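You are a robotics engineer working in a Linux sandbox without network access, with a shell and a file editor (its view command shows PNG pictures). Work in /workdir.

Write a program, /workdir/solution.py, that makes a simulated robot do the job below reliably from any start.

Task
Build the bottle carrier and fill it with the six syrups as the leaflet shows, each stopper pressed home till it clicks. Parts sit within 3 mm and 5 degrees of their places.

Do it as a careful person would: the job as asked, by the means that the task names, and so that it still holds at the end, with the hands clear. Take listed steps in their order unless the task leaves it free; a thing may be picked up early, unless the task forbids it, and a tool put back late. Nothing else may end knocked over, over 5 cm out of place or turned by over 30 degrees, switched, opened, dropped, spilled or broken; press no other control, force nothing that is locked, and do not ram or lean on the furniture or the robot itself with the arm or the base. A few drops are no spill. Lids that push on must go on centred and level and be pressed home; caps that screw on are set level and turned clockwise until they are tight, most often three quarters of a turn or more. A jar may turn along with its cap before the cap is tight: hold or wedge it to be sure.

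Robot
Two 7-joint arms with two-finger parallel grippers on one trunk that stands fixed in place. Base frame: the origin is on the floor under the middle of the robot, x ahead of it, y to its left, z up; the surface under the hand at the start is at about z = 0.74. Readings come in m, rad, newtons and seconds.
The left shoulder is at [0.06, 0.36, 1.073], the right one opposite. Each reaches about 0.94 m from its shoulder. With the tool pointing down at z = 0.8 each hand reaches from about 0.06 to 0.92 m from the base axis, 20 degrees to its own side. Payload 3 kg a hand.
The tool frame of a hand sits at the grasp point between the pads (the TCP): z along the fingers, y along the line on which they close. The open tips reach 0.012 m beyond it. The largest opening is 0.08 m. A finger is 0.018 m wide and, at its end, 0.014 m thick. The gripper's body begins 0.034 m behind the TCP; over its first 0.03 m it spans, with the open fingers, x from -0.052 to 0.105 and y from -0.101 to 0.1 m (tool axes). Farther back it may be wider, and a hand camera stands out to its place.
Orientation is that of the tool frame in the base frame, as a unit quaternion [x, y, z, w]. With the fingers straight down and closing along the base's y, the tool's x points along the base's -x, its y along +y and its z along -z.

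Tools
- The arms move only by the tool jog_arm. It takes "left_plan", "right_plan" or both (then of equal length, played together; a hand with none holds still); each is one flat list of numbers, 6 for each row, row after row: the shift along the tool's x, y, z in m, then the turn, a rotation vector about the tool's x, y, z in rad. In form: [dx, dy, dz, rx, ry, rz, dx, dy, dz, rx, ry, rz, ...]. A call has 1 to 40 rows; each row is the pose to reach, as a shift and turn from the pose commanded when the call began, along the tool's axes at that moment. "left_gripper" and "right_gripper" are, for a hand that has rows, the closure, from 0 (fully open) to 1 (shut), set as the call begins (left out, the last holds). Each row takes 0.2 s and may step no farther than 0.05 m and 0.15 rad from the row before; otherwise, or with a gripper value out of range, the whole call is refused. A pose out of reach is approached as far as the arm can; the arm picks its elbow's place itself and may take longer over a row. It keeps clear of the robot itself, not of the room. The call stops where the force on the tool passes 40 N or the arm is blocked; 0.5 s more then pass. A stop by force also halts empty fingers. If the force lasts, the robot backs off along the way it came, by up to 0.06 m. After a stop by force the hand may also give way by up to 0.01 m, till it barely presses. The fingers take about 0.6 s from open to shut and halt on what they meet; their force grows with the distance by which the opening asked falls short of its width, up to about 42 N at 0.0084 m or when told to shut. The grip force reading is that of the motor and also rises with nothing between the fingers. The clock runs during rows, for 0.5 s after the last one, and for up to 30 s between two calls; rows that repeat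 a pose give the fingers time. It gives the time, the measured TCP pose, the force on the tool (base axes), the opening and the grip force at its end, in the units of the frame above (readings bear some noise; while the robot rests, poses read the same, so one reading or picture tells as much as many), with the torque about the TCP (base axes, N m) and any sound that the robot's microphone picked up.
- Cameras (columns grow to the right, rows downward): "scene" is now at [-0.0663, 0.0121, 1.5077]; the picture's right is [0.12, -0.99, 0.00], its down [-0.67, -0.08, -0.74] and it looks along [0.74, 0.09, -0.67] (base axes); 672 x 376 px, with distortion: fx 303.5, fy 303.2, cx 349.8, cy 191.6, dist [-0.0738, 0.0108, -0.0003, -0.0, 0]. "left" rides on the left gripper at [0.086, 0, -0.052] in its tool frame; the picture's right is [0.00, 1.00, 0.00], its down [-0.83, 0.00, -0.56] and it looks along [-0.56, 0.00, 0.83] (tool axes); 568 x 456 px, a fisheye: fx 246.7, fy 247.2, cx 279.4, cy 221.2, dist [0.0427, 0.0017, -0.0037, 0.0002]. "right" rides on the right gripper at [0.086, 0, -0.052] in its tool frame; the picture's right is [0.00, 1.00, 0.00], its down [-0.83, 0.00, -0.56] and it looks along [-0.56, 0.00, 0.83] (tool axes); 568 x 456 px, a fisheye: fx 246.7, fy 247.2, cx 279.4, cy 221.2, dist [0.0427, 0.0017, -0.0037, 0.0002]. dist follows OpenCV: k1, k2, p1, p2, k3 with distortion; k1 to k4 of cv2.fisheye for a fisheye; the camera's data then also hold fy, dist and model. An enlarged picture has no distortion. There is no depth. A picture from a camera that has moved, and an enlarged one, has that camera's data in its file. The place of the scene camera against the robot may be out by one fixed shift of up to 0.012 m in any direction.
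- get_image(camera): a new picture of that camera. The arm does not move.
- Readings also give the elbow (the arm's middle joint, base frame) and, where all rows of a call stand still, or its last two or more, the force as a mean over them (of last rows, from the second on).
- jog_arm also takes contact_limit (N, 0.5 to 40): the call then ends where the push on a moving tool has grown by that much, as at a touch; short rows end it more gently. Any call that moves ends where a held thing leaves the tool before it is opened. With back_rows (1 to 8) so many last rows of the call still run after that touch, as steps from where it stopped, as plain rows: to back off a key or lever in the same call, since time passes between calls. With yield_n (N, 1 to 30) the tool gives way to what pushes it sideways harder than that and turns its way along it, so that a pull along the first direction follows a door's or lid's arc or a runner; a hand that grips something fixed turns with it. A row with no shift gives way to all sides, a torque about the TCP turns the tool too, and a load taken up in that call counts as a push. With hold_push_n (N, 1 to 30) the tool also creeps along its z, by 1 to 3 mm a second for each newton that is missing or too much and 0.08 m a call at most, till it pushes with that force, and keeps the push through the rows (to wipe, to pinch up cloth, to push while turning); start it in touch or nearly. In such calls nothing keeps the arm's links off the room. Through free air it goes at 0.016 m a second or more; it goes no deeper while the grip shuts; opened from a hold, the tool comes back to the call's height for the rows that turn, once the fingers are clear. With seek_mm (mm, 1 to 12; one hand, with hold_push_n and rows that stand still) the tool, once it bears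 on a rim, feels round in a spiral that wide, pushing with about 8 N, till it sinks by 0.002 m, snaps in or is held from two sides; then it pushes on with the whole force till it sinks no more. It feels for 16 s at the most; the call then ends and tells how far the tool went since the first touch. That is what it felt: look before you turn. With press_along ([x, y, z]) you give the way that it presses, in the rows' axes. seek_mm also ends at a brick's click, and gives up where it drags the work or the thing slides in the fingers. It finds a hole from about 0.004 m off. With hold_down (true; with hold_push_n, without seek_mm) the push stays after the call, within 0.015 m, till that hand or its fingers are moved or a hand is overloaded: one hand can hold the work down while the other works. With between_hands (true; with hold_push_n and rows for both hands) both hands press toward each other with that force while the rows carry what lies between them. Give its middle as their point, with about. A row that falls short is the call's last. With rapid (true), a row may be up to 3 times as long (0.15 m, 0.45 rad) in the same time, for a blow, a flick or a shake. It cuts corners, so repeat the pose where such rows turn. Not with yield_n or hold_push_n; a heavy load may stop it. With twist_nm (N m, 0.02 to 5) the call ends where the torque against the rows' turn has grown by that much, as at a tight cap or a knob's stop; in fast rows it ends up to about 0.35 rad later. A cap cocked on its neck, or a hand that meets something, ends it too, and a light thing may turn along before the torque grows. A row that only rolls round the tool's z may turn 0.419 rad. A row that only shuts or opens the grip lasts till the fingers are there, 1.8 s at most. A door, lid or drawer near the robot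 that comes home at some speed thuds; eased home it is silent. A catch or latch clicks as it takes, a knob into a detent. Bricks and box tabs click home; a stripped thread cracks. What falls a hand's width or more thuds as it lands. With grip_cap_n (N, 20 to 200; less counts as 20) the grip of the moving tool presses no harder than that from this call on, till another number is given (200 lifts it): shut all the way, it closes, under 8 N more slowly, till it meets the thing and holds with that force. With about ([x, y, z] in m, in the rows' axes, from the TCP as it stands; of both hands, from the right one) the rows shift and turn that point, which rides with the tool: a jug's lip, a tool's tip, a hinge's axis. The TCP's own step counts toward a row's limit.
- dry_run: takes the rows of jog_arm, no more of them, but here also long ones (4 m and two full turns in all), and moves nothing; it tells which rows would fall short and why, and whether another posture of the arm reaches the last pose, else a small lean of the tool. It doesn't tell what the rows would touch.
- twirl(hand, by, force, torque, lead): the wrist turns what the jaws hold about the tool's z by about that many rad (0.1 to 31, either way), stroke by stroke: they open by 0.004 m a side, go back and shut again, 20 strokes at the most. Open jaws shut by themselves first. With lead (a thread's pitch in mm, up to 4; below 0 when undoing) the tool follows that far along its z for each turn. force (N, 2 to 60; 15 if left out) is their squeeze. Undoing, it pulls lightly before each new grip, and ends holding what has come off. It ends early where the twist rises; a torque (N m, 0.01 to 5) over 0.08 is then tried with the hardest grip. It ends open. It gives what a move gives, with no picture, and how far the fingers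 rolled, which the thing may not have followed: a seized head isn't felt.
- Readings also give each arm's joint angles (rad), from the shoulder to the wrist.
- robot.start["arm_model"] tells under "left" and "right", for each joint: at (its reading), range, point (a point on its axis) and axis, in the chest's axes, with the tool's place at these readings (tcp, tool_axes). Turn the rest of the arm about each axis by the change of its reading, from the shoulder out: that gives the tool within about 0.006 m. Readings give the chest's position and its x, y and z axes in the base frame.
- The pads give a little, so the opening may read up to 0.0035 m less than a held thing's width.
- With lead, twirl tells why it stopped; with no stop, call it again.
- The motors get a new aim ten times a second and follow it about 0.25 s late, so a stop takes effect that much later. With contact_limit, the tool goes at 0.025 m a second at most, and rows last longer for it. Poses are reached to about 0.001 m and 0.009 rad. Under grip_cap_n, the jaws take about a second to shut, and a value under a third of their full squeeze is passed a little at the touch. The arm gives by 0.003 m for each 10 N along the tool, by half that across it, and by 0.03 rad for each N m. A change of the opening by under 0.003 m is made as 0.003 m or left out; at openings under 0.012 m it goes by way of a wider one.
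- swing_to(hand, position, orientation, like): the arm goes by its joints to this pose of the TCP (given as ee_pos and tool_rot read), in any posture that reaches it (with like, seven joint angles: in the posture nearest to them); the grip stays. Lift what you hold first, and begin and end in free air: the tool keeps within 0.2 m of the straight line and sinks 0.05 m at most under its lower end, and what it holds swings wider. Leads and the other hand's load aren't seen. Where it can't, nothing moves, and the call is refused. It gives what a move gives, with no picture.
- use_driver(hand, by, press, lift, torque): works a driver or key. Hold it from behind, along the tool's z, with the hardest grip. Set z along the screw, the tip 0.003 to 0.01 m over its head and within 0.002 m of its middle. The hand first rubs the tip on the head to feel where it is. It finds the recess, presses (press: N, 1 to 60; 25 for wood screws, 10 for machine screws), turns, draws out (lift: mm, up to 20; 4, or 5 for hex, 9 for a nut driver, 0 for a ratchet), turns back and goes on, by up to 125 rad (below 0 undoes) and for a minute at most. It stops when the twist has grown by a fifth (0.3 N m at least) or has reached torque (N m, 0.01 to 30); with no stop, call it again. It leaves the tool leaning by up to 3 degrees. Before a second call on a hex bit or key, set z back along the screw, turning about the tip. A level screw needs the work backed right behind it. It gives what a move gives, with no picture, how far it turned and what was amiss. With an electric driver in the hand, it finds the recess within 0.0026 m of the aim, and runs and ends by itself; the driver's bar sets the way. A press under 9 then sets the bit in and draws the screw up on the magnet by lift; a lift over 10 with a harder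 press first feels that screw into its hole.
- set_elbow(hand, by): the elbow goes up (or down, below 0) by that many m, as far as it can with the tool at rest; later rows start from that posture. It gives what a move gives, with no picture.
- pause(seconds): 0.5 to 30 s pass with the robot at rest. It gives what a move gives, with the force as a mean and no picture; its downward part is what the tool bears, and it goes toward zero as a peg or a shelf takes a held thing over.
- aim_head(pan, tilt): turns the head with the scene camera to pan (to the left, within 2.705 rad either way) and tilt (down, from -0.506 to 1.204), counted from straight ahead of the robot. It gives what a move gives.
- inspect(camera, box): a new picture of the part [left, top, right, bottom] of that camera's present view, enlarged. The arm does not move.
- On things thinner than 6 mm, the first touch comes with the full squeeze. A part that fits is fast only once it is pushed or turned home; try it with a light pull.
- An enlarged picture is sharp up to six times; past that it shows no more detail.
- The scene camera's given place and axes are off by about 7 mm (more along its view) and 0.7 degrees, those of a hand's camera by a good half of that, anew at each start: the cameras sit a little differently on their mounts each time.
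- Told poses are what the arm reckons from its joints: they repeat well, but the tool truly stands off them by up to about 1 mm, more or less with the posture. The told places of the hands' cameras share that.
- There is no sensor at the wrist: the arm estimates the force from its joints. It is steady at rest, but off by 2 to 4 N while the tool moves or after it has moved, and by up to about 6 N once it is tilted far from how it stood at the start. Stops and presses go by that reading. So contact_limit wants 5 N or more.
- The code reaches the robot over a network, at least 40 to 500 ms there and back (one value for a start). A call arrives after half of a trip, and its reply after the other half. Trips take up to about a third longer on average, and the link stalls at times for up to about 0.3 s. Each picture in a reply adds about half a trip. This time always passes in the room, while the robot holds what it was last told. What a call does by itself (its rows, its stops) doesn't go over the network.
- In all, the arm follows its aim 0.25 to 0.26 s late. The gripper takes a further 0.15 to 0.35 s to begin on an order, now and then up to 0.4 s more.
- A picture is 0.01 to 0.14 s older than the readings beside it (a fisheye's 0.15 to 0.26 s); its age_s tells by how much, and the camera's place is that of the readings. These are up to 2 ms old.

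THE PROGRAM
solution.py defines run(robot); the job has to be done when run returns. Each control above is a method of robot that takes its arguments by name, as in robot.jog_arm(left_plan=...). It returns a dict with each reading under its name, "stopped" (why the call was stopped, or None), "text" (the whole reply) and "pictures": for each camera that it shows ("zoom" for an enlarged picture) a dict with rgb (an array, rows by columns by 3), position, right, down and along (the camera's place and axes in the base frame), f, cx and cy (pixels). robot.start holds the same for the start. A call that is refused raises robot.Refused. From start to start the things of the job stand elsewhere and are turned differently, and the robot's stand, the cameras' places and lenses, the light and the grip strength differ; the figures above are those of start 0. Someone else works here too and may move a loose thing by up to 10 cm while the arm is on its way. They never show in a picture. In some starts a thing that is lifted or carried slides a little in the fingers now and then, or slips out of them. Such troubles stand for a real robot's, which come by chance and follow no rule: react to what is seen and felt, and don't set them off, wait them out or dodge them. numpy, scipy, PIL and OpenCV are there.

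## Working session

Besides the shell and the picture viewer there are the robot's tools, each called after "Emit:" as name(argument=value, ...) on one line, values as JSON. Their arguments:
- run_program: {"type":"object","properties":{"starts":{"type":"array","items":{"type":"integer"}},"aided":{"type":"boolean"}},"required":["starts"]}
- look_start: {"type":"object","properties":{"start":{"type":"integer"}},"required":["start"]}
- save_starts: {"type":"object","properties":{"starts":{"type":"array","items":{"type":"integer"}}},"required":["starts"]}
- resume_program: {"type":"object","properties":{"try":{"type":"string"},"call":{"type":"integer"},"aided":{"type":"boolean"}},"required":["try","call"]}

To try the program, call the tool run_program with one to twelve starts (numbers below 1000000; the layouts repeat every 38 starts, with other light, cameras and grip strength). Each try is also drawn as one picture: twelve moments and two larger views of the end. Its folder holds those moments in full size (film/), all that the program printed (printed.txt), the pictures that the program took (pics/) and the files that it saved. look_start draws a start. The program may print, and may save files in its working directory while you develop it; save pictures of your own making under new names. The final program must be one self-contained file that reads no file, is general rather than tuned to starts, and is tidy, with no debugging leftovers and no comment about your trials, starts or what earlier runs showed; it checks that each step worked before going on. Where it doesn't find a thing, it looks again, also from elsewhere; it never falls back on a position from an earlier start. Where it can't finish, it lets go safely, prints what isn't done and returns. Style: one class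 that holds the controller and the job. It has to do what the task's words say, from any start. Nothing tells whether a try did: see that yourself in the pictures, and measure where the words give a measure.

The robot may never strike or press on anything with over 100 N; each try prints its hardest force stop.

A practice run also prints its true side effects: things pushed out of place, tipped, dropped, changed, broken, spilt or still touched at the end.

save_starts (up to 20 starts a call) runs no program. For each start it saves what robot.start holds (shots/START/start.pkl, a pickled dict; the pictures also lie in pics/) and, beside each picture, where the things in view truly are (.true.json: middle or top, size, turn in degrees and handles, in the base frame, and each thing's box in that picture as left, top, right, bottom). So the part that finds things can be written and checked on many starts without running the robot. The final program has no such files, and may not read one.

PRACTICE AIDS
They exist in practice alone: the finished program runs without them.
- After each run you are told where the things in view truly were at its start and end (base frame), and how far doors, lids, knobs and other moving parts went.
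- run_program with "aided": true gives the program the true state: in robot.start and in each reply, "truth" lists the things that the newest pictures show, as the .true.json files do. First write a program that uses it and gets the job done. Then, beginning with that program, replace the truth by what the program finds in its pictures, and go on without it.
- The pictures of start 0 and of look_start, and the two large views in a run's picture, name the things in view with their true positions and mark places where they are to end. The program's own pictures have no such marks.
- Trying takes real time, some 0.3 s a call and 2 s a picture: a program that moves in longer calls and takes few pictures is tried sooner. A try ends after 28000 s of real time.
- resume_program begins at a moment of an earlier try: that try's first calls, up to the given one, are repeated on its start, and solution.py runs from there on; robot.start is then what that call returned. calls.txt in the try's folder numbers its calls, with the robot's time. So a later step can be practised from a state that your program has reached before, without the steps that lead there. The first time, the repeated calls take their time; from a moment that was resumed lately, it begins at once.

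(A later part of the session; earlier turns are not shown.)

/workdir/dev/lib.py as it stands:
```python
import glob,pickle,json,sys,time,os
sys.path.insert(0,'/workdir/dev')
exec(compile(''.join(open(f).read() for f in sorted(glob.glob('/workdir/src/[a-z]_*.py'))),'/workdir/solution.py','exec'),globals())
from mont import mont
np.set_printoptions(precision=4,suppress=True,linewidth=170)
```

```bash
cd /workdir && cat src/g_handling.py
```

```text
    # -------------------------------------------------------------------------- grasping

    def plan_pick(self, hand, part, grasps, goal=None):
        """The best of the grasps for taking the part and, if given, for setting it at the goal.

        A post that lies on its edge may be taken askew, since the fingers roll it into line.
        """
        seat = FITTINGS[part.kind].seat
        starts, around = variants(part.kind, part.pose), self.obstacles()
        if seat and middle_of(part)[2] > TABLE + 0.017:
            around = union(around, placed(seat, starts[0]))
        best = Record(cost=np.inf)
        for skew in (0, 0.1, -0.1, 0.2, -0.2) if part.kind == "post" else (0,):
            for held in sorted(grasps, key=lambda held: held.cost):
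                base = held.cost + 6 * abs(skew)
                cost, start = best_stance(hand, [start @ turn(Z, skew) for start in starts], held, around, best.cost - base)
                more, end = (0, None) if goal is None or start is None else self.plan_goal(hand, part, held, goal)
                if base + cost + more < best.cost:
                    best = Record(cost=base + cost + more, hand=hand, part=part, held=held, start=start, skew=skew, end=end)
        return best

    def plan_goal(self, hand, part, held, goal):
        around = union(self.obstacles(part), placed(SHAPES[part.kind].solids, goal))
        ends = [end for end in variants(part.kind, goal) if end[:3, 2] @ goal[:3, 2] > 0]
        if part.kind == "rod":
            around, ends = self.obstacles(part), [end @ shift(z=ROD_LEFT) for end in ends]
        return best_stance(hand, ends, held, around)

    def close_on(self, hand, part, held):
        """Moves the open fingers round the part, shuts them, and checks that they hold it."""
        before, target = self.aims[hand], part.pose @ held.pose
        if self.move(hand, target, step=0.004, contact_limit=8):
            self.move(hand, self.aims[hand] @ shift(z=-0.5 * MM), rests=0)
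        arrived = norm(self.tool(hand)[:3, 3] - target[:3, 3]) < 3.5 * MM
        if arrived:
            self.grip(hand, 0)
        if not arrived or not -3.5 * MM < self.gap(hand) - held.width < 2 * MM:
            self.grip(hand, held.width + SLACK)
            self.move(hand, before)
            raise Mishap(f"the {part.kind} was not where the fingers went for it")
        self.loads[hand], part.grasp, part.width = part, held.pose, self.gap(hand)

    def pick(self, plan):
        hand, part, held = plan.hand, plan.part, plan.held
        part.pose = plan.start @ turn(Z, -plan.skew)
        self.park(OTHER[hand])
        self.travel(hand, shift(z=0.05) @ plan.start @ held.pose, gap=held.width + 2 * SLACK)
        if not self.sight(part, [self.look_at(hand, part)]):
            self.forget(part)
            raise Mishap(f"the {part.kind} is not where it was")
        part.origin, part.pose = part.pose, part.pose @ turn(Z, plan.skew)
        self.move(hand, shift(z=0.03) @ part.pose @ held.pose, gap=held.width + SLACK, rests=0)
        self.close_on(hand, part, held)
        self.move(hand, shift(z=0.02) @ self.aims[hand], step=0.005, rests=0)
        self.check_load(hand)

    def forget(self, part):
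        """Strikes a part off the list, so that it is sought anew, and doubts what looks like it there."""
        self.parts = [other for other in self.parts if other is not part]
        self.doubts.append(part)

    def holds(self, hand):
        return self.loads[hand] is not None and abs(self.gap(hand) - self.loads[hand].width) < 2.5 * MM

    def check_load(self, hand):
        if not self.holds(hand):
            raise Mishap(f"the {self.loads[hand].kind} slipped out of the fingers")

    def release(self, hand, back=0.035):
        part, self.loads[hand] = self.loads[hand], None
        self.grip(hand, part.width + SLACK)
        self.move(hand, self.aims[hand] @ shift(z=-back), step=0.012)

    def put_down(self, hand):
        """Sets the load back where it lay, or on a free spot of the table, and lets go."""
        part, obstacles = self.loads[hand], self.obstacles()
        model, held = SHAPES[part.kind], Record(pose=part.grasp, width=part.width)
        level = shift(z=TABLE + 0.5 * MM - apply(part.origin, model.points)[:, 2].min()) @ part.origin
        spots = [pose((x, y, 0) - middle_of(Record(kind=part.kind, pose=level)) * (1, 1, 0)) @ level
                 for x in (0.78, 0.7, 0.84) for y in self.crate.pose[1, 3] + np.arange(0, 0.5, 0.06) * SIDE[hand]]
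        for where in [part.origin] + [spot for spot in spots if clearance(obstacles, apply(shift(z=0.003) @ spot, model.points)) > 0.002]:
            ends = [end for end in variants(part.kind, where) if end[:3, 2] @ where[:3, 2] > 0]
            end = best_stance(hand, ends, held, obstacles)[1]
            if end is not None:
                self.travel(hand, shift(z=0.03) @ end @ part.grasp)
                self.move(hand, shift(z=-0.001) @ end @ part.grasp, step=0.002, contact_limit=6)
                self.release(hand)
                return
        raise Mishap(f"there is no room to put the {part.kind} down")

    def hand_over(self, giver, given, taken):
        """Passes the load to the other hand, over the table and as low as there is room."""
        taker, part, obstacles = OTHER[giver], self.loads[giver], self.obstacles()
        for height in np.arange(0.96, 1.2, 0.02):
            where = facing_pose(giver, given, taken, (self.crate.pose[0, 3] - 0.01, self.crate.pose[1, 3] - 0.22, height))
            tools = where @ given.pose, where @ turn(Z, PI) @ taken.pose
            points = [apply(tool @ shift(z=z), HAND_POINTS) for tool in tools for z in (0, -0.06)]
            if clearance(obstacles, np.vstack([*points, apply(where, SHAPES[part.kind].points)])) > 0.03:
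                break
        self.travel(giver, where @ part.grasp, 0.03)
        self.check_load(giver)
        self.sight_load(giver, [self.look_at(giver, part)])
        self.travel(taker, shift(y=0.06 * SIDE[taker]) @ part.pose @ turn(Z, PI) @ taken.pose, 0.03, gap=taken.width + 2 * SLACK)
        where, share = fit(SHAPES[part.kind], part.pose, [self.look_at(taker, part)],
                           [2 * MM] * 3 + [0.02] * 3, self.tool(giver), self.others(part))
        part.pose = (where if share > 0.4 else part.pose) @ turn(Z, PI)
        self.move(taker, shift(y=0.025 * SIDE[taker]) @ part.pose @ taken.pose, rests=0)
        self.close_on(taker, part, taken)
        self.loads[giver] = None
        self.grip(giver, given.width + 2 * SLACK)
        self.move(giver, self.aims[giver] @ shift(z=-0.06), step=0.015, rests=0)
        self.check_load(taker)

    def fetch(self, slot):
        """Brings a part for the slot into the slot's hand, held so that it can be fitted."""
        fitting, hand, goal = FITTINGS[slot.kind], slot.hand, self.goal(slot)
        fitted = [id(other.part) for other in self.slots]
        plans = []
        for part in self.parts:
            if (part.kind, part.colour) == (slot.kind, slot.colour) and id(part) not in fitted:
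                plans.append(self.plan_pick(hand, part, fitting.grasps, goal))
                for passes, first in ((1, OTHER[hand]), (2, hand)):
                    plans.append(self.plan_pick(first, part, fitting.passes))
                    plans[-1].cost, plans[-1].passes = plans[-1].cost + 3 * passes, passes
        plan = min(plans, key=lambda plan: plan.cost, default=Record(cost=np.inf))
        if plan.cost == np.inf:
            raise Mishap(f"no {slot.kind} can be reached")
        self.pick(plan)
        held = plan.held
        if plan.end is None:
            last = min(fitting.grasps, key=lambda last: last.cost + self.plan_goal(hand, plan.part, last, goal)[0])
            if plan.passes == 2:
                between = next(other for other in fitting.passes if abs(other.pose[2, 3] - held.pose[2, 3]) > 0.03)
                self.hand_over(hand, held, between)
                held = between
            self.hand_over(OTHER[hand], held, last)
            self.park(OTHER[hand])
            held = last
        return held

    # --------------------------------------------------------------------------- fitting

    def goal(self, slot):
        if slot.on:
            return axes(apply(slot.on.part.pose, slot.place[:3, 3]), Z, X)
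        if slot.kind == "rod":
            far, near = (apply(other.part.pose, (0, 0, 0.218)) for other in self.slots if other.kind == "post")
            way = unit(far - near)
            return axes((far + near) / 2 + 0.125 * way, -way, -Z)
        return self.crate.pose @ slot.place

    def bases(self, slot):
        """The parts that take the one of this slot."""
        if slot.kind == "rod":
            return [other.part for other in self.slots if other.kind == "post"]
        return [slot.on.part if slot.on else self.crate]

    def matching(self, slot, where):
        """The goal of the slot, turned about its axis to lie nearest to where."""
        goal = self.goal(slot)
        if SHAPES[slot.kind].profile is not None:
            return axes(goal[:3, 3], goal[:3, 2], where[:3, 0])
        return max(variants(slot.kind, goal), key=lambda variant: variant[:3, 0] @ where[:3, 0])

    def height_in(self, slot, part):
        """How far the part still has to go in."""
        return (inv(self.goal(slot)) @ part.pose)[2, 3]

    def look_at_place(self, slot, part, mouth):
        """A close view of the opening that the part goes into, and a wide one of it with its bases."""
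        end = SHAPES[slot.kind].corners * (1, 1, 0)
        near = np.vstack([apply(part.pose, end), apply(self.matching(slot, part.pose) @ shift(z=mouth), 1.3 * end)])
        wide = np.vstack([apply(other.pose, SHAPES[other.kind].corners) for other in [part, *self.bases(slot)]])
        return [self.look(slot.hand, near, 20), self.look(slot.hand, wide)]

    def line_up(self, slot, mouth):
        """Brings the load just before an opening on its way in, by sight of both."""
        hand, part, views = slot.hand, self.loads[slot.hand], []
        for play in (5 * MM, 2 * MM, 2 * MM, 2 * MM):
            self.check_load(hand)
            views = views[-2:] + self.look_at_place(slot, part, mouth)
            if not self.sight_load(hand, views[-2:], play):
                raise Mishap(f"the {slot.kind} can't be seen in the fingers")
            if not all([self.sight(base, views, 0.6 * play) for base in self.bases(slot)]):
                raise Mishap(f"the place of the {slot.kind} is not where it was")
            wanted = self.matching(slot, part.pose) @ shift(z=mouth + 4 * MM)
            lead = part.pose[:3, 3] - self.tool(hand)[:3, 3] + self.aims[hand][:3, 3]
            if norm(wanted[:3, 3] - lead) < 2 * MM and norm(rotvec_of(inv(part.pose) @ wanted)) < 0.012:
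                self.move(hand, pose(wanted[:3, 3] - lead) @ self.aims[hand], rests=0)
                return
            self.move(hand, wanted @ part.grasp, step=0.008)

    def slide(self, slot, start, end, limit):
        """Moves the hand along the way in, slowly where the part may snag; tells whether it met something."""
        heights, snags = [start], np.r_[FITTINGS[slot.kind].mouths, 0, end]
        while heights[-1] > end:
            heights.append(max(end, heights[-1] - (1 if np.abs(snags - heights[-1]).min() < 7 * MM else 4) * MM))
        back = self.goal(slot)[:3, 2]
        path = [pose(back * (height - start)) @ self.aims[slot.hand] for height in heights]
        return self.jog(slot.hand, path[1:] + path[-1:], contact_limit=limit)

    def advance(self, slot, end):
        """Takes the load in till it is that far from home, feeling for the way where it snags."""
        hand, part, push = slot.hand, self.loads[slot.hand], FITTINGS[slot.kind].push
        for _ in range(4):
            stopped = self.slide(slot, self.height_in(slot, part), end or -2 * MM, 7)
            self.check_load(hand)
            if stopped and self.height_in(slot, part) > end + 2.5 * MM:
                self.sight_load(hand, [self.look_at(hand, part)])
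            height = self.height_in(slot, part)
            if not stopped or height < end + 2.5 * MM:
                return True
            along = -self.goal(slot)[:3, 2] @ self.aims[hand][:3, :3]
            self.jog(hand, [self.aims[hand]] * 2, hold_push_n=min(push, 12), seek_mm=3, press_along=along.tolist())
            if self.height_in(slot, part) > height - 1.5 * MM:
                break
        return False

    def relieve(self, slot, unloaded):
        """Takes the push off the part, given the force that was read before it."""
        back = self.goal(slot)[:3, 2]
        push = (self.force(slot.hand) - unloaded) @ back
        if push > 5:
            self.move(slot.hand, pose(back * push * 0.3 * MM) @ self.aims[slot.hand], rests=0)

    def withdraw(self, slot, mouth):
        """Draws the load straight back till it is clear of an opening."""
        way = mouth + 0.012 - self.height_in(slot, self.loads[slot.hand])
        if way > 0:
            self.move(slot.hand, pose(self.goal(slot)[:3, 2] * way) @ self.aims[slot.hand], step=0.004)

    def enter(self, slot, mouth, end):
        """Takes the load through an opening, on to that far from home."""
        for _ in range(3):
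            self.line_up(slot, mouth)
            if self.advance(slot, end):
                return
            self.withdraw(slot, mouth)
        raise Mishap(f"the {slot.kind} does not go in")

    def swing_elbow_out(self, hand, tool):
        """Takes a posture over that pose in which the forearm keeps away from the posts."""
        above = raised(tool, 1.09)
        self.travel(hand, above, 0.04)
        turned = Rotation.from_matrix(above[:3, :3]).as_quat()
        self.readings = self.robot.swing_to(hand=hand, position=above[:3, 3].tolist(), orientation=turned.tolist(), like=ELBOW_OUT)
        self.aims[hand] = self.tool(hand)

    def insert(self, slot, held):
        hand, part, fitting = slot.hand, self.loads[slot.hand], FITTINGS[slot.kind]
        end = self.plan_goal(hand, part, held, self.goal(slot))[1]
        if end is None:
            raise Mishap(f"the place of the {slot.kind} is out of reach")
        before = self.matching(slot, end) @ shift(z=fitting.mouths[0] + 0.02) @ part.grasp
        if slot.kind == "peg":
            self.swing_elbow_out(hand, before)
        self.travel(hand, before, 0.015, step=0.03)
        unloaded, clicks = self.force(hand), self.clicks
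        try:
            for mouth, end in zip(fitting.mouths, (fitting.mouths[1] + 8 * MM, ROD_LEFT) if slot.kind == "rod" else (0,)):
                self.enter(slot, mouth, end)
        except Mishap:
            if self.holds(hand):
                self.withdraw(slot, fitting.mouths[0])
            raise
        if slot.kind == "stopper" and self.clicks == clicks:
            self.slide(slot, 0, -0.012, fitting.push - 4)
        self.relieve(slot, unloaded)
        self.release(hand)
        slot.part, slot.locked = part, slot.kind != "stopper" or self.clicks > clicks
        self.settle(slot, held)

    def press(self, slot, held, beyond):
        """Pushes on the part's end with the shut fingers till it is that far past home, or won't go on."""
        hand, part, clicks = slot.hand, slot.part, self.clicks
        height, tool = self.height_in(slot, part), held.pose.copy()
        tool[2, 3] = SHAPES[slot.kind].corners[:, 2].max() + (tip_depth(90 - np.degrees(held.slope)) + 5) * MM
        tool = self.matching(slot, part.pose) @ shift(z=height) @ tool
        self.move(hand, tool @ shift(z=-0.03), gap=0, rests=4)
        if not self.move(hand, tool, step=0.004, contact_limit=8):
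            self.slide(slot, height + 5 * MM, -beyond, FITTINGS[slot.kind].push + 4)
        self.move(hand, tool, tool @ shift(z=-0.035), step=0.012, gap=None)
        slot.locked |= self.clicks > clicks

    def settle(self, slot, held):
        """Checks by sight that a part which was let go is in its place, and pushes it home if it stands out."""
        part, beyond = slot.part, 0.0 if slot.kind == "rod" else 3 * MM if slot.locked else 0.015
        for _ in range(4):
            wide = np.vstack([apply(other.pose, SHAPES[other.kind].corners) for other in [part, *self.bases(slot)]])
            views = [self.look_at(slot.hand, part), self.look(slot.hand, wide)]
            for base in self.bases(slot):
                self.sight(base, views, 1.5 * MM)
            seen = self.sight(part, views)
            error = inv(self.matching(slot, part.pose)) @ part.pose
            log('error', seen, fmt(error))
            if not seen or norm(apply(error, SHAPES[slot.kind].middle)[:2]) > 4 * MM or error[2, 2] < np.cos(0.08):
                break
            if slot.locked and error[2, 3] < (1.2 if slot.kind in ("peg", "rod") else 3) * MM:
                return
            self.press(slot, held, beyond)
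        slot.part = None
        raise Mishap(f"the {slot.kind} is not in its place")
```

```bash
cd /workdir && cat src/h_job.py dev/dbg.py dev/fake.py dev/arm.py
```

```text
    # --------------------------------------------------------------------------- the job

    def place_crate(self):
        """Sets the crate across the front of the gap between the trays, where both arms reach it."""
        trays, crate = [middle_of(part) for part in self.parts if part.kind == "tray"], self.crate
        if len(trays) < 2:
            raise Mishap("a tray is not to be seen")
        inside = [slot.part for slot in self.slots if slot.part]
        around, outline = self.obstacles(crate, *inside), SHAPES["crate"].points + Z * 0.006
        goals = [pose(np.mean(trays, axis=0) * (1, 1, 0) + (x, y, TABLE), Z * PI / 2)
                 for x in (-0.095, -0.07, -0.045, -0.02) for y in (0, -0.02, 0.02)]
        goal = max(goals, key=lambda goal: clearance(around, apply(goal, outline), 0.005))
        if not inside and (norm((crate.pose - goal)[:2, 3]) > 0.015 or abs(crate.pose[0, 0]) > 0.08):
            self.carry_crate(goal)
        if not inside and crate.pose[1, 0] < 0:
            crate.pose = crate.pose @ turn(Z, PI)

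    def carry_crate(self, goal):
        crate = self.crate
        plan = min((self.plan_pick(hand, crate, FITTINGS["crate"].grasps, goal) for hand in HANDS), key=lambda plan: plan.cost)
        if plan.cost == np.inf:
            raise Mishap("the crate can't be reached")
        self.pick(plan)
        hand, start = plan.hand, crate.pose
        first, last = (tool_coords(hand, where @ crate.grasp)[5] for where in (start, plan.end))
        way = [pose((1 - k) * start[:3, 3] + k * (plan.end[:3, 3] + Z * 0.02), Z * (heading_of(start) + k * (last - first)))
               for k in np.linspace(0.1, 1, 10)]
        if self.move(hand, *[where @ crate.grasp for where in way], step=0.01):
            raise Mishap("the crate did not get to its place")
        self.move(hand, plan.end @ crate.grasp, step=0.002, contact_limit=8)
        self.release(hand, 0.06)
        if not self.sight(crate, [self.look_at(hand, crate)]):
            raise Mishap("the crate is not where it was set down")

    def empty_hands(self):
        """Puts down what is still held, forgets what was lost, and lifts the hands."""
        for hand in HANDS:
            if self.holds(hand):
                self.put_down(hand)
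            self.loads[hand] = None
        for hand in HANDS:
            if self.aims[hand][2, 3] < 1.08:
                self.move(hand, raised(self.aims[hand], 1.08), rests=0)

    def build(self):
        for hand in HANDS:
            self.calibrate(hand)
        for _ in range(8):
            try:
                self.empty_hands()
                self.survey()
                self.place_crate()
                self.go_on()
                break
            except (Mishap, self.robot.Refused) as mishap:
                print(f"Trouble: {mishap}.")
        for hand in HANDS:
            self.park(hand)
        for slot in self.slots:
            if not slot.part:
                print(f"Not done: the {slot.kind} is not fitted.")

    def go_on(self):
        for slot in self.slots:
            if not slot.part:
                self.insert(slot, self.fetch(slot))


def run(robot):
    Builder(robot).build()



# ---- development layer
import pickle, time, json, builtins, traceback, copy
np.set_printoptions(precision=4, suppress=True, linewidth=200)
LOGF = open('log.txt', 'w')
def log(*a):
    builtins.print(*a, file=LOGF, flush=True)
def print(*a): builtins.print(*a, f'@{SPY.n}'); log('!!', *a)
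def fmt(T): return f"{(T[:3,3]*1000).round(1)}{(rotvec_of(T)*1000).round(0)}".replace('  ', ' ')
SPY = Record(n=0, truth=None, clock=0, views=[], fits=[], states={}, reads=[])
class Spy:
    def __init__(s, robot): s.r = robot; s.start = robot.start; SPY.truth = robot.start.get('truth')
    def __getattr__(s, name):
        f = getattr(s.r, name)
        if name == 'Refused': return f
        def g(**k):
            r = f(**k); SPY.n += 1; SPY.truth = r.get('truth', SPY.truth); SPY.clock = r.get('clock', SPY.clock)
            if name != 'inspect': SPY.reads.append(dict({a: b for a, b in r.items() if a not in ('pictures', 'text', 'truth', 'arm_model')}, n=SPY.n, name=name, moved=[h for h in HANDS if h + '_plan' in k or k.get('hand') == h]))
            if name == 'jog_arm':
                for h in HANDS:
                    if h + '_plan' in k:
                        o = {a.replace('contact_limit', 'cl').replace(h + '_gripper', 'g'): round(b, 2) if isinstance(b, float) else b for a, b in k.items() if 'plan' not in a and 'along' not in a}
                        known = ('clock', 'left', 'right', 'chest', 'head', 'truth')
                        extra = [l.replace('the force on the tool changed by as much as was asked', 'TOUCH').split('; the commanded')[0] for l in r['text'].split('\n') if l and not l.startswith(known)]
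                        log(f"#{SPY.n} t{SPY.clock} {h[0]} n{len(k[h+'_plan'])//6} {r[h+'_ee_pos']} F{r[h+'_force']} g{r[h+'_finger_gap']*1000:.1f}/{r[h+'_finger_force']}".replace(', ', ' '), o or '', *extra)
            return r
        return g
_make_view, _fit = make_view, fit
def make_view(picture, camera, hands, gains=1.0):
    v = _make_view(picture, camera, hands, gains); v.n = len(SPY.views)
    SPY.views.append(dict(picture={k: picture[k] for k in ('f', 'cx', 'cy')}, camera=camera, hands=hands, gains=gains, call=SPY.n))
    return v
def fit(model, guess, views, spread, pivot=None, others=(), search=True):
    where, share = _fit(model, guess, views, spread, pivot, others, search)
    who = [f.name for f in traceback.extract_stack()]
    if 'find_parts' not in who and 'calibrate' not in who:
        kind = next(k for k, m in SHAPES.items() if m is model)
        SPY.fits.append(dict(kind=kind, guess=guess, views=[v.n for v in views], spread=spread, pivot=pivot, others=union(*others) if others else None, where=where, share=share))
        P = pose(apply(guess, model.middle)) if pivot is None else pivot
        log(f"   fit{len(SPY.fits)-1} {kind} {'in hand ' if pivot is not None else ''}{share:.2f} d{fmt(inv(P) @ where @ inv(guess) @ P)}")
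    return where, share
def traced(name):
    f = getattr(Builder, name)
    def g(self, *a, **k):
        if name in ('fetch', 'place_crate', 'fill'):
            SPY.states[SPY.n] = copy.deepcopy({k: v for k, v in vars(self).items() if k not in ('robot', 'lenses')}); SPY.states[SPY.n]['readings'].pop('pictures', None); SPY.states[SPY.n]['lenses'] = self.lenses
        d = [getattr(x, 'kind', x if isinstance(x, str) else '') for x in a]
        if name == 'pick': p = a[0]; d = [p.hand, p.part.kind, f'cost {p.cost:.2f} slope {np.degrees(p.held.slope):.0f}', (p.held.pose[:3, 3] * 1000).round(1), tool_coords(p.hand, p.start @ p.held.pose).round(2), f'stretch {stretch(p.hand, p.start @ p.held.pose):.3f}']
        log('==', name, f'@{SPY.n}', *d)
        r = f(self, *a, **k)
        if name == 'survey': log('  ', *[f"{p.kind[:5]}{(middle_of(p)*1000).round().astype(int)}{p.score:.2f}" for p in self.parts])
        return r
    setattr(Builder, name, g)
for _n in ('survey', 'place_crate', 'fetch', 'pick', 'hand_over', 'insert', 'fill', 'put_down', 'press', 'review', 'carry_crate'):
    if hasattr(Builder, _n): traced(_n)
def finish(b):
    for p in b.parts:
        if p.kind != 'tray' and b.crate is not None: log('end', p.kind, fmt(inv(b.crate.pose) @ p.pose))
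    pickle.dump(dict(views=SPY.views, fits=SPY.fits, states=SPY.states, reads=SPY.reads), open('views.pkl', 'wb'))
def run(robot):
    b = Builder(Spy(robot))
    try: job(b)
    except Exception: log(traceback.format_exc()); builtins.print(traceback.format_exc()[-400:])
    finish(b)
def job(b): b.build()
# kinematic stand-in: runs the whole job on surveyed layouts without physics or vision
from arm import *
import lib
class Robot:
    class Refused(Exception): pass
    def __init__(s):
        s.q={h:np.array(MODEL[h]['at']) for h in HANDS}; s.cmd={h:links(h,s.q[h])[2] for h in HANDS}; s.gap={h:.08 for h in HANDS}; s.t=0; s.n=0; s.worst={}; s.tag=''
        s.start=dict(s.read(),pictures=None)
    def read(s):
        r=dict(stopped=None,heard='snap' if s.tag=='stopper' else None,text='')
        for h in HANDS:
            P,A,T=links(h,s.q[h]); r.update({h+'_ee_pos':T[:3,3],h+'_tool_rot':Rotation.from_matrix(T[:3,:3]).as_quat(),h+'_finger_gap':s.gap[h],h+'_force':[0,0,0],h+'_joint angles':s.q[h],h+'_elbow':P[3]})
        return r
    def note(s,k,v):
        if v<s.worst.get(k,(9,))[0]: s.worst[k]=(v,s.tag+str(s.idx))
    def jog_arm(s,**k):
        for h in HANDS:
            if h+'_plan' not in k: continue
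            if h+'_gripper' in k: s.gap[h]=max((1-k[h+'_gripper'])*.08,s.width if k[h+'_gripper']==1 else 0)
            base=s.cmd[h]; rows=np.reshape(k[h+'_plan'],(-1,6)); s.t+=.2*len(rows)+.6; s.n+=1; assert len(rows)<=40
            for r in rows:
                G=base@pose(r[:3],r[3:]); d=inv(s.cmd[h])@G; assert norm(d[:3,3])<=.05 and norm(rotvec_of(d))<=.15,d
                far=norm(d[:3,3])>.003 or norm(rotvec_of(d))>.01
                s.cmd[h]=G; s.q[h]=goto(h,s.q[h],G); R=np.array(MODEL[h]['range'])
                if not far: continue
                m=np.minimum(s.q[h]-R[:,0],R[:,1]-s.q[h])
                for j in range(7): s.note(f'q{j+1}',m[j])
                parts=[p for p in s.b.parts if not any(p is l for l in s.b.loads.values()) and p.kind!='tray']
                s.note('fore',distance_to(forearm(h,s.q[h]),np.vstack([apply(p.pose,SHAPES[p.kind].points[::2]) for p in parts])).min())
                s.note('hand',clearance(s.b.obstacles(),apply(G,HAND_POINTS)))
                sw=swivel(h,s.q[h]); s.note('sw-',sw/100); s.note('sw+',-sw/100)
        return s.read()
    def swing_to(s,hand,position,orientation,like):
        G=pose(position,Rotation.from_quat(orientation).as_rotvec()); q=np.array(like)
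        q=follow(hand,q,G); s.q[hand]=q; s.cmd[hand]=G; s.out.append(f'sw{swivel(hand,q):.0f}'); return s.read()
class B(Builder):
    def look(s,*a): return None
    def sight(s,*a): return True
    def sight_load(s,*a): return True
    def close_on(s,hand,part,held): s.robot.width=held.width; Builder.close_on(s,hand,part,held)
    def pick(s,p): s.robot.out.append(f"{p.part.kind[:2]}{p.cost:.1f}/{np.degrees(p.held.slope):.0f}"+(f'k{p.skew}' if p.skew else '')); Builder.pick(s,p)
    def press(s,slot,held,beyond): s.robot.width=0; Builder.press(s,slot,held,beyond); slot.part.pose=s.matching(slot,slot.part.pose)
lib.fit=lambda m,g,*a,**k:(g,1.0); lib.log=lambda *a:0; lib.fmt=fmt
def play(parts,verbose=True):
    r=Robot(); b=B(r); r.b=b; r.out=[]; r.idx=0; b.parts=parts; b.crate=b.parts[0]; t0=time.time()
    try:
        b.empty_hands(); b.place_crate()
        for r.idx,sl in enumerate(b.slots): r.tag=sl.kind; b.insert(sl,b.fetch(sl))
    except Mishap as m: r.out.append(f'XXX {m}')
    print(*r.out,f'{r.t:.0f}s/{r.n}/{time.time()-t0:.0f}s'); print('    ',*[f'{k}:{v*(1000 if k in("fore","hand") else 100):.0f}@{t}' for k,(v,t) in r.worst.items() if k[0]!='q' or v<.25])
if __name__=='__main__':
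  for s in map(int,sys.argv[1:]):
    parts=pickle.load(open(f'/workdir/dev/parts{s}.pkl','rb'))
    for p in parts: p.pose=shift(z=max(0.0,TABLE-apply(p.pose,SHAPES[p.kind].points)[:,2].min()))@p.pose
    print(s,end=' '); play(parts)
from show import *
MODEL=pickle.load(open('/workdir/shots/0/start.pkl','rb'))['arm_model']
def links(h,q):
    m=MODEL[h]; F=shift(z=1.073); P=[];A=[]
    for at,p,a,x in zip(m['at'],m['point'],m['axis'],q):
        A.append(F[:3,:3]@a); P.append(apply(F,p)); F=F@pose(p)@turn(a,x-at)@pose(-np.array(p))
    T=np.eye(4); T[:3,:3]=np.array(m['tool_axes']).T; T[:3,3]=m['tcp']
    return np.array(P),np.array(A),F@T
def swivel(h,q):
    P,A,T=links(h,q); d=unit(P[4]-P[0]); up=unit(Z-d*d[2]); out=np.cross(up,d)*SIDE[h]; e=P[3]-P[0]
    return np.degrees(np.arctan2(e@out,e@up))
def jac(h,q):
    P,A,T=links(h,q); return np.vstack([np.cross(A,T[:3,3]-P).T,A.T]),T
def goto(h,q,G):
    for _ in range(3):
        J,T=jac(h,q); e=np.r_[G[:3,3]-T[:3,3],rotvec_of(G@inv(T))]; q=q+J.T@np.linalg.solve(J@J.T+1e-5*np.eye(6),e)
    return q
def follow(h,q,*goals):
    for G in goals:
        for T in path_between(h,links(h,q)[2],G,0.01,0.04): q=goto(h,q,T)
    return q
def set_swivel(h,q,deg):
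    G=links(h,q)[2]
    for _ in range(400):
        n=np.linalg.svd(jac(h,q)[0])[2][-1]; s=swivel(h,q)
        if abs(s-deg)<0.4: break
        q=min((goto(h,q+k*0.02*n,G) for k in (1,-1)),key=lambda x:abs(swivel(h,x)-deg))
    return q
def forearm(h,q):
    P,A,T=links(h,q); a=A[5]*-SIDE[h]; f=unit(P[4]-P[3])
    return placed(union(cylinder(56,(-45,125)),block((-200,0),(-40,40),(40,125))),axes(P[4],a,A[4]*-SIDE[h]))
if __name__=='__main__':
    for r in ('10','11','12'):
        d,_=load_run(r)
        print([(k,*[round(swivel(h,st['readings'][h+'_joint angles'])) for h in HANDS]) for k,st in d['states'].items()])
    d,_=load_run('13'); q=np.array(MODEL['left']['at']); out=[]
    for r in d['reads']:
        if r['moved']==['left']:
            G=pose(r['left_ee_pos'],Rotation.from_quat(r['left_tool_rot']).as_rotvec()); q=follow('left',q,G); out.append((round(swivel('left',r['left_joint angles'])),round(swivel('left',q)))); q=np.array(r['left_joint angles'])
    print(out)
    for h in HANDS:
        s=SIDE[h]; post=placed(SHAPES['post'].solids,pose((0.644,0.1+s*0.1038,0.748),Z*PI/2)); pts=apply(pose((0.644,0.1+s*0.1038,0.748),Z*PI/2),SHAPES['post'].points)
        for roll in (0,0.15,0.3):
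            G=pose((0.644,0.1+s*0.139,0.778))@turn(Y,-roll)@axes((0,0,0),(0,-s*np.sin(.47),-np.cos(.47)),s*Y)
            q=follow(h,np.array(MODEL[h]['at']),raised(G,1.1),G)
            print(h,roll,round(swivel(h,q)),[(sw,round(1000*distance_to(forearm(h,set_swivel(h,q,sw)),pts).min())) for sw in (-10,0,10,20,30)])
        P=tool_pose((0.45,0.5*s,1.1,0,0,0)); q=follow(h,np.array(MODEL[h]['at']),P)
        for sw in (0,15,25): 
            q2=set_swivel(h,q,sw); print('park',sw,q2.round(2),links(h,q2)[0][3].round(2),round(swivel(h,follow(h,q2,raised(G,1.1),G))))
```

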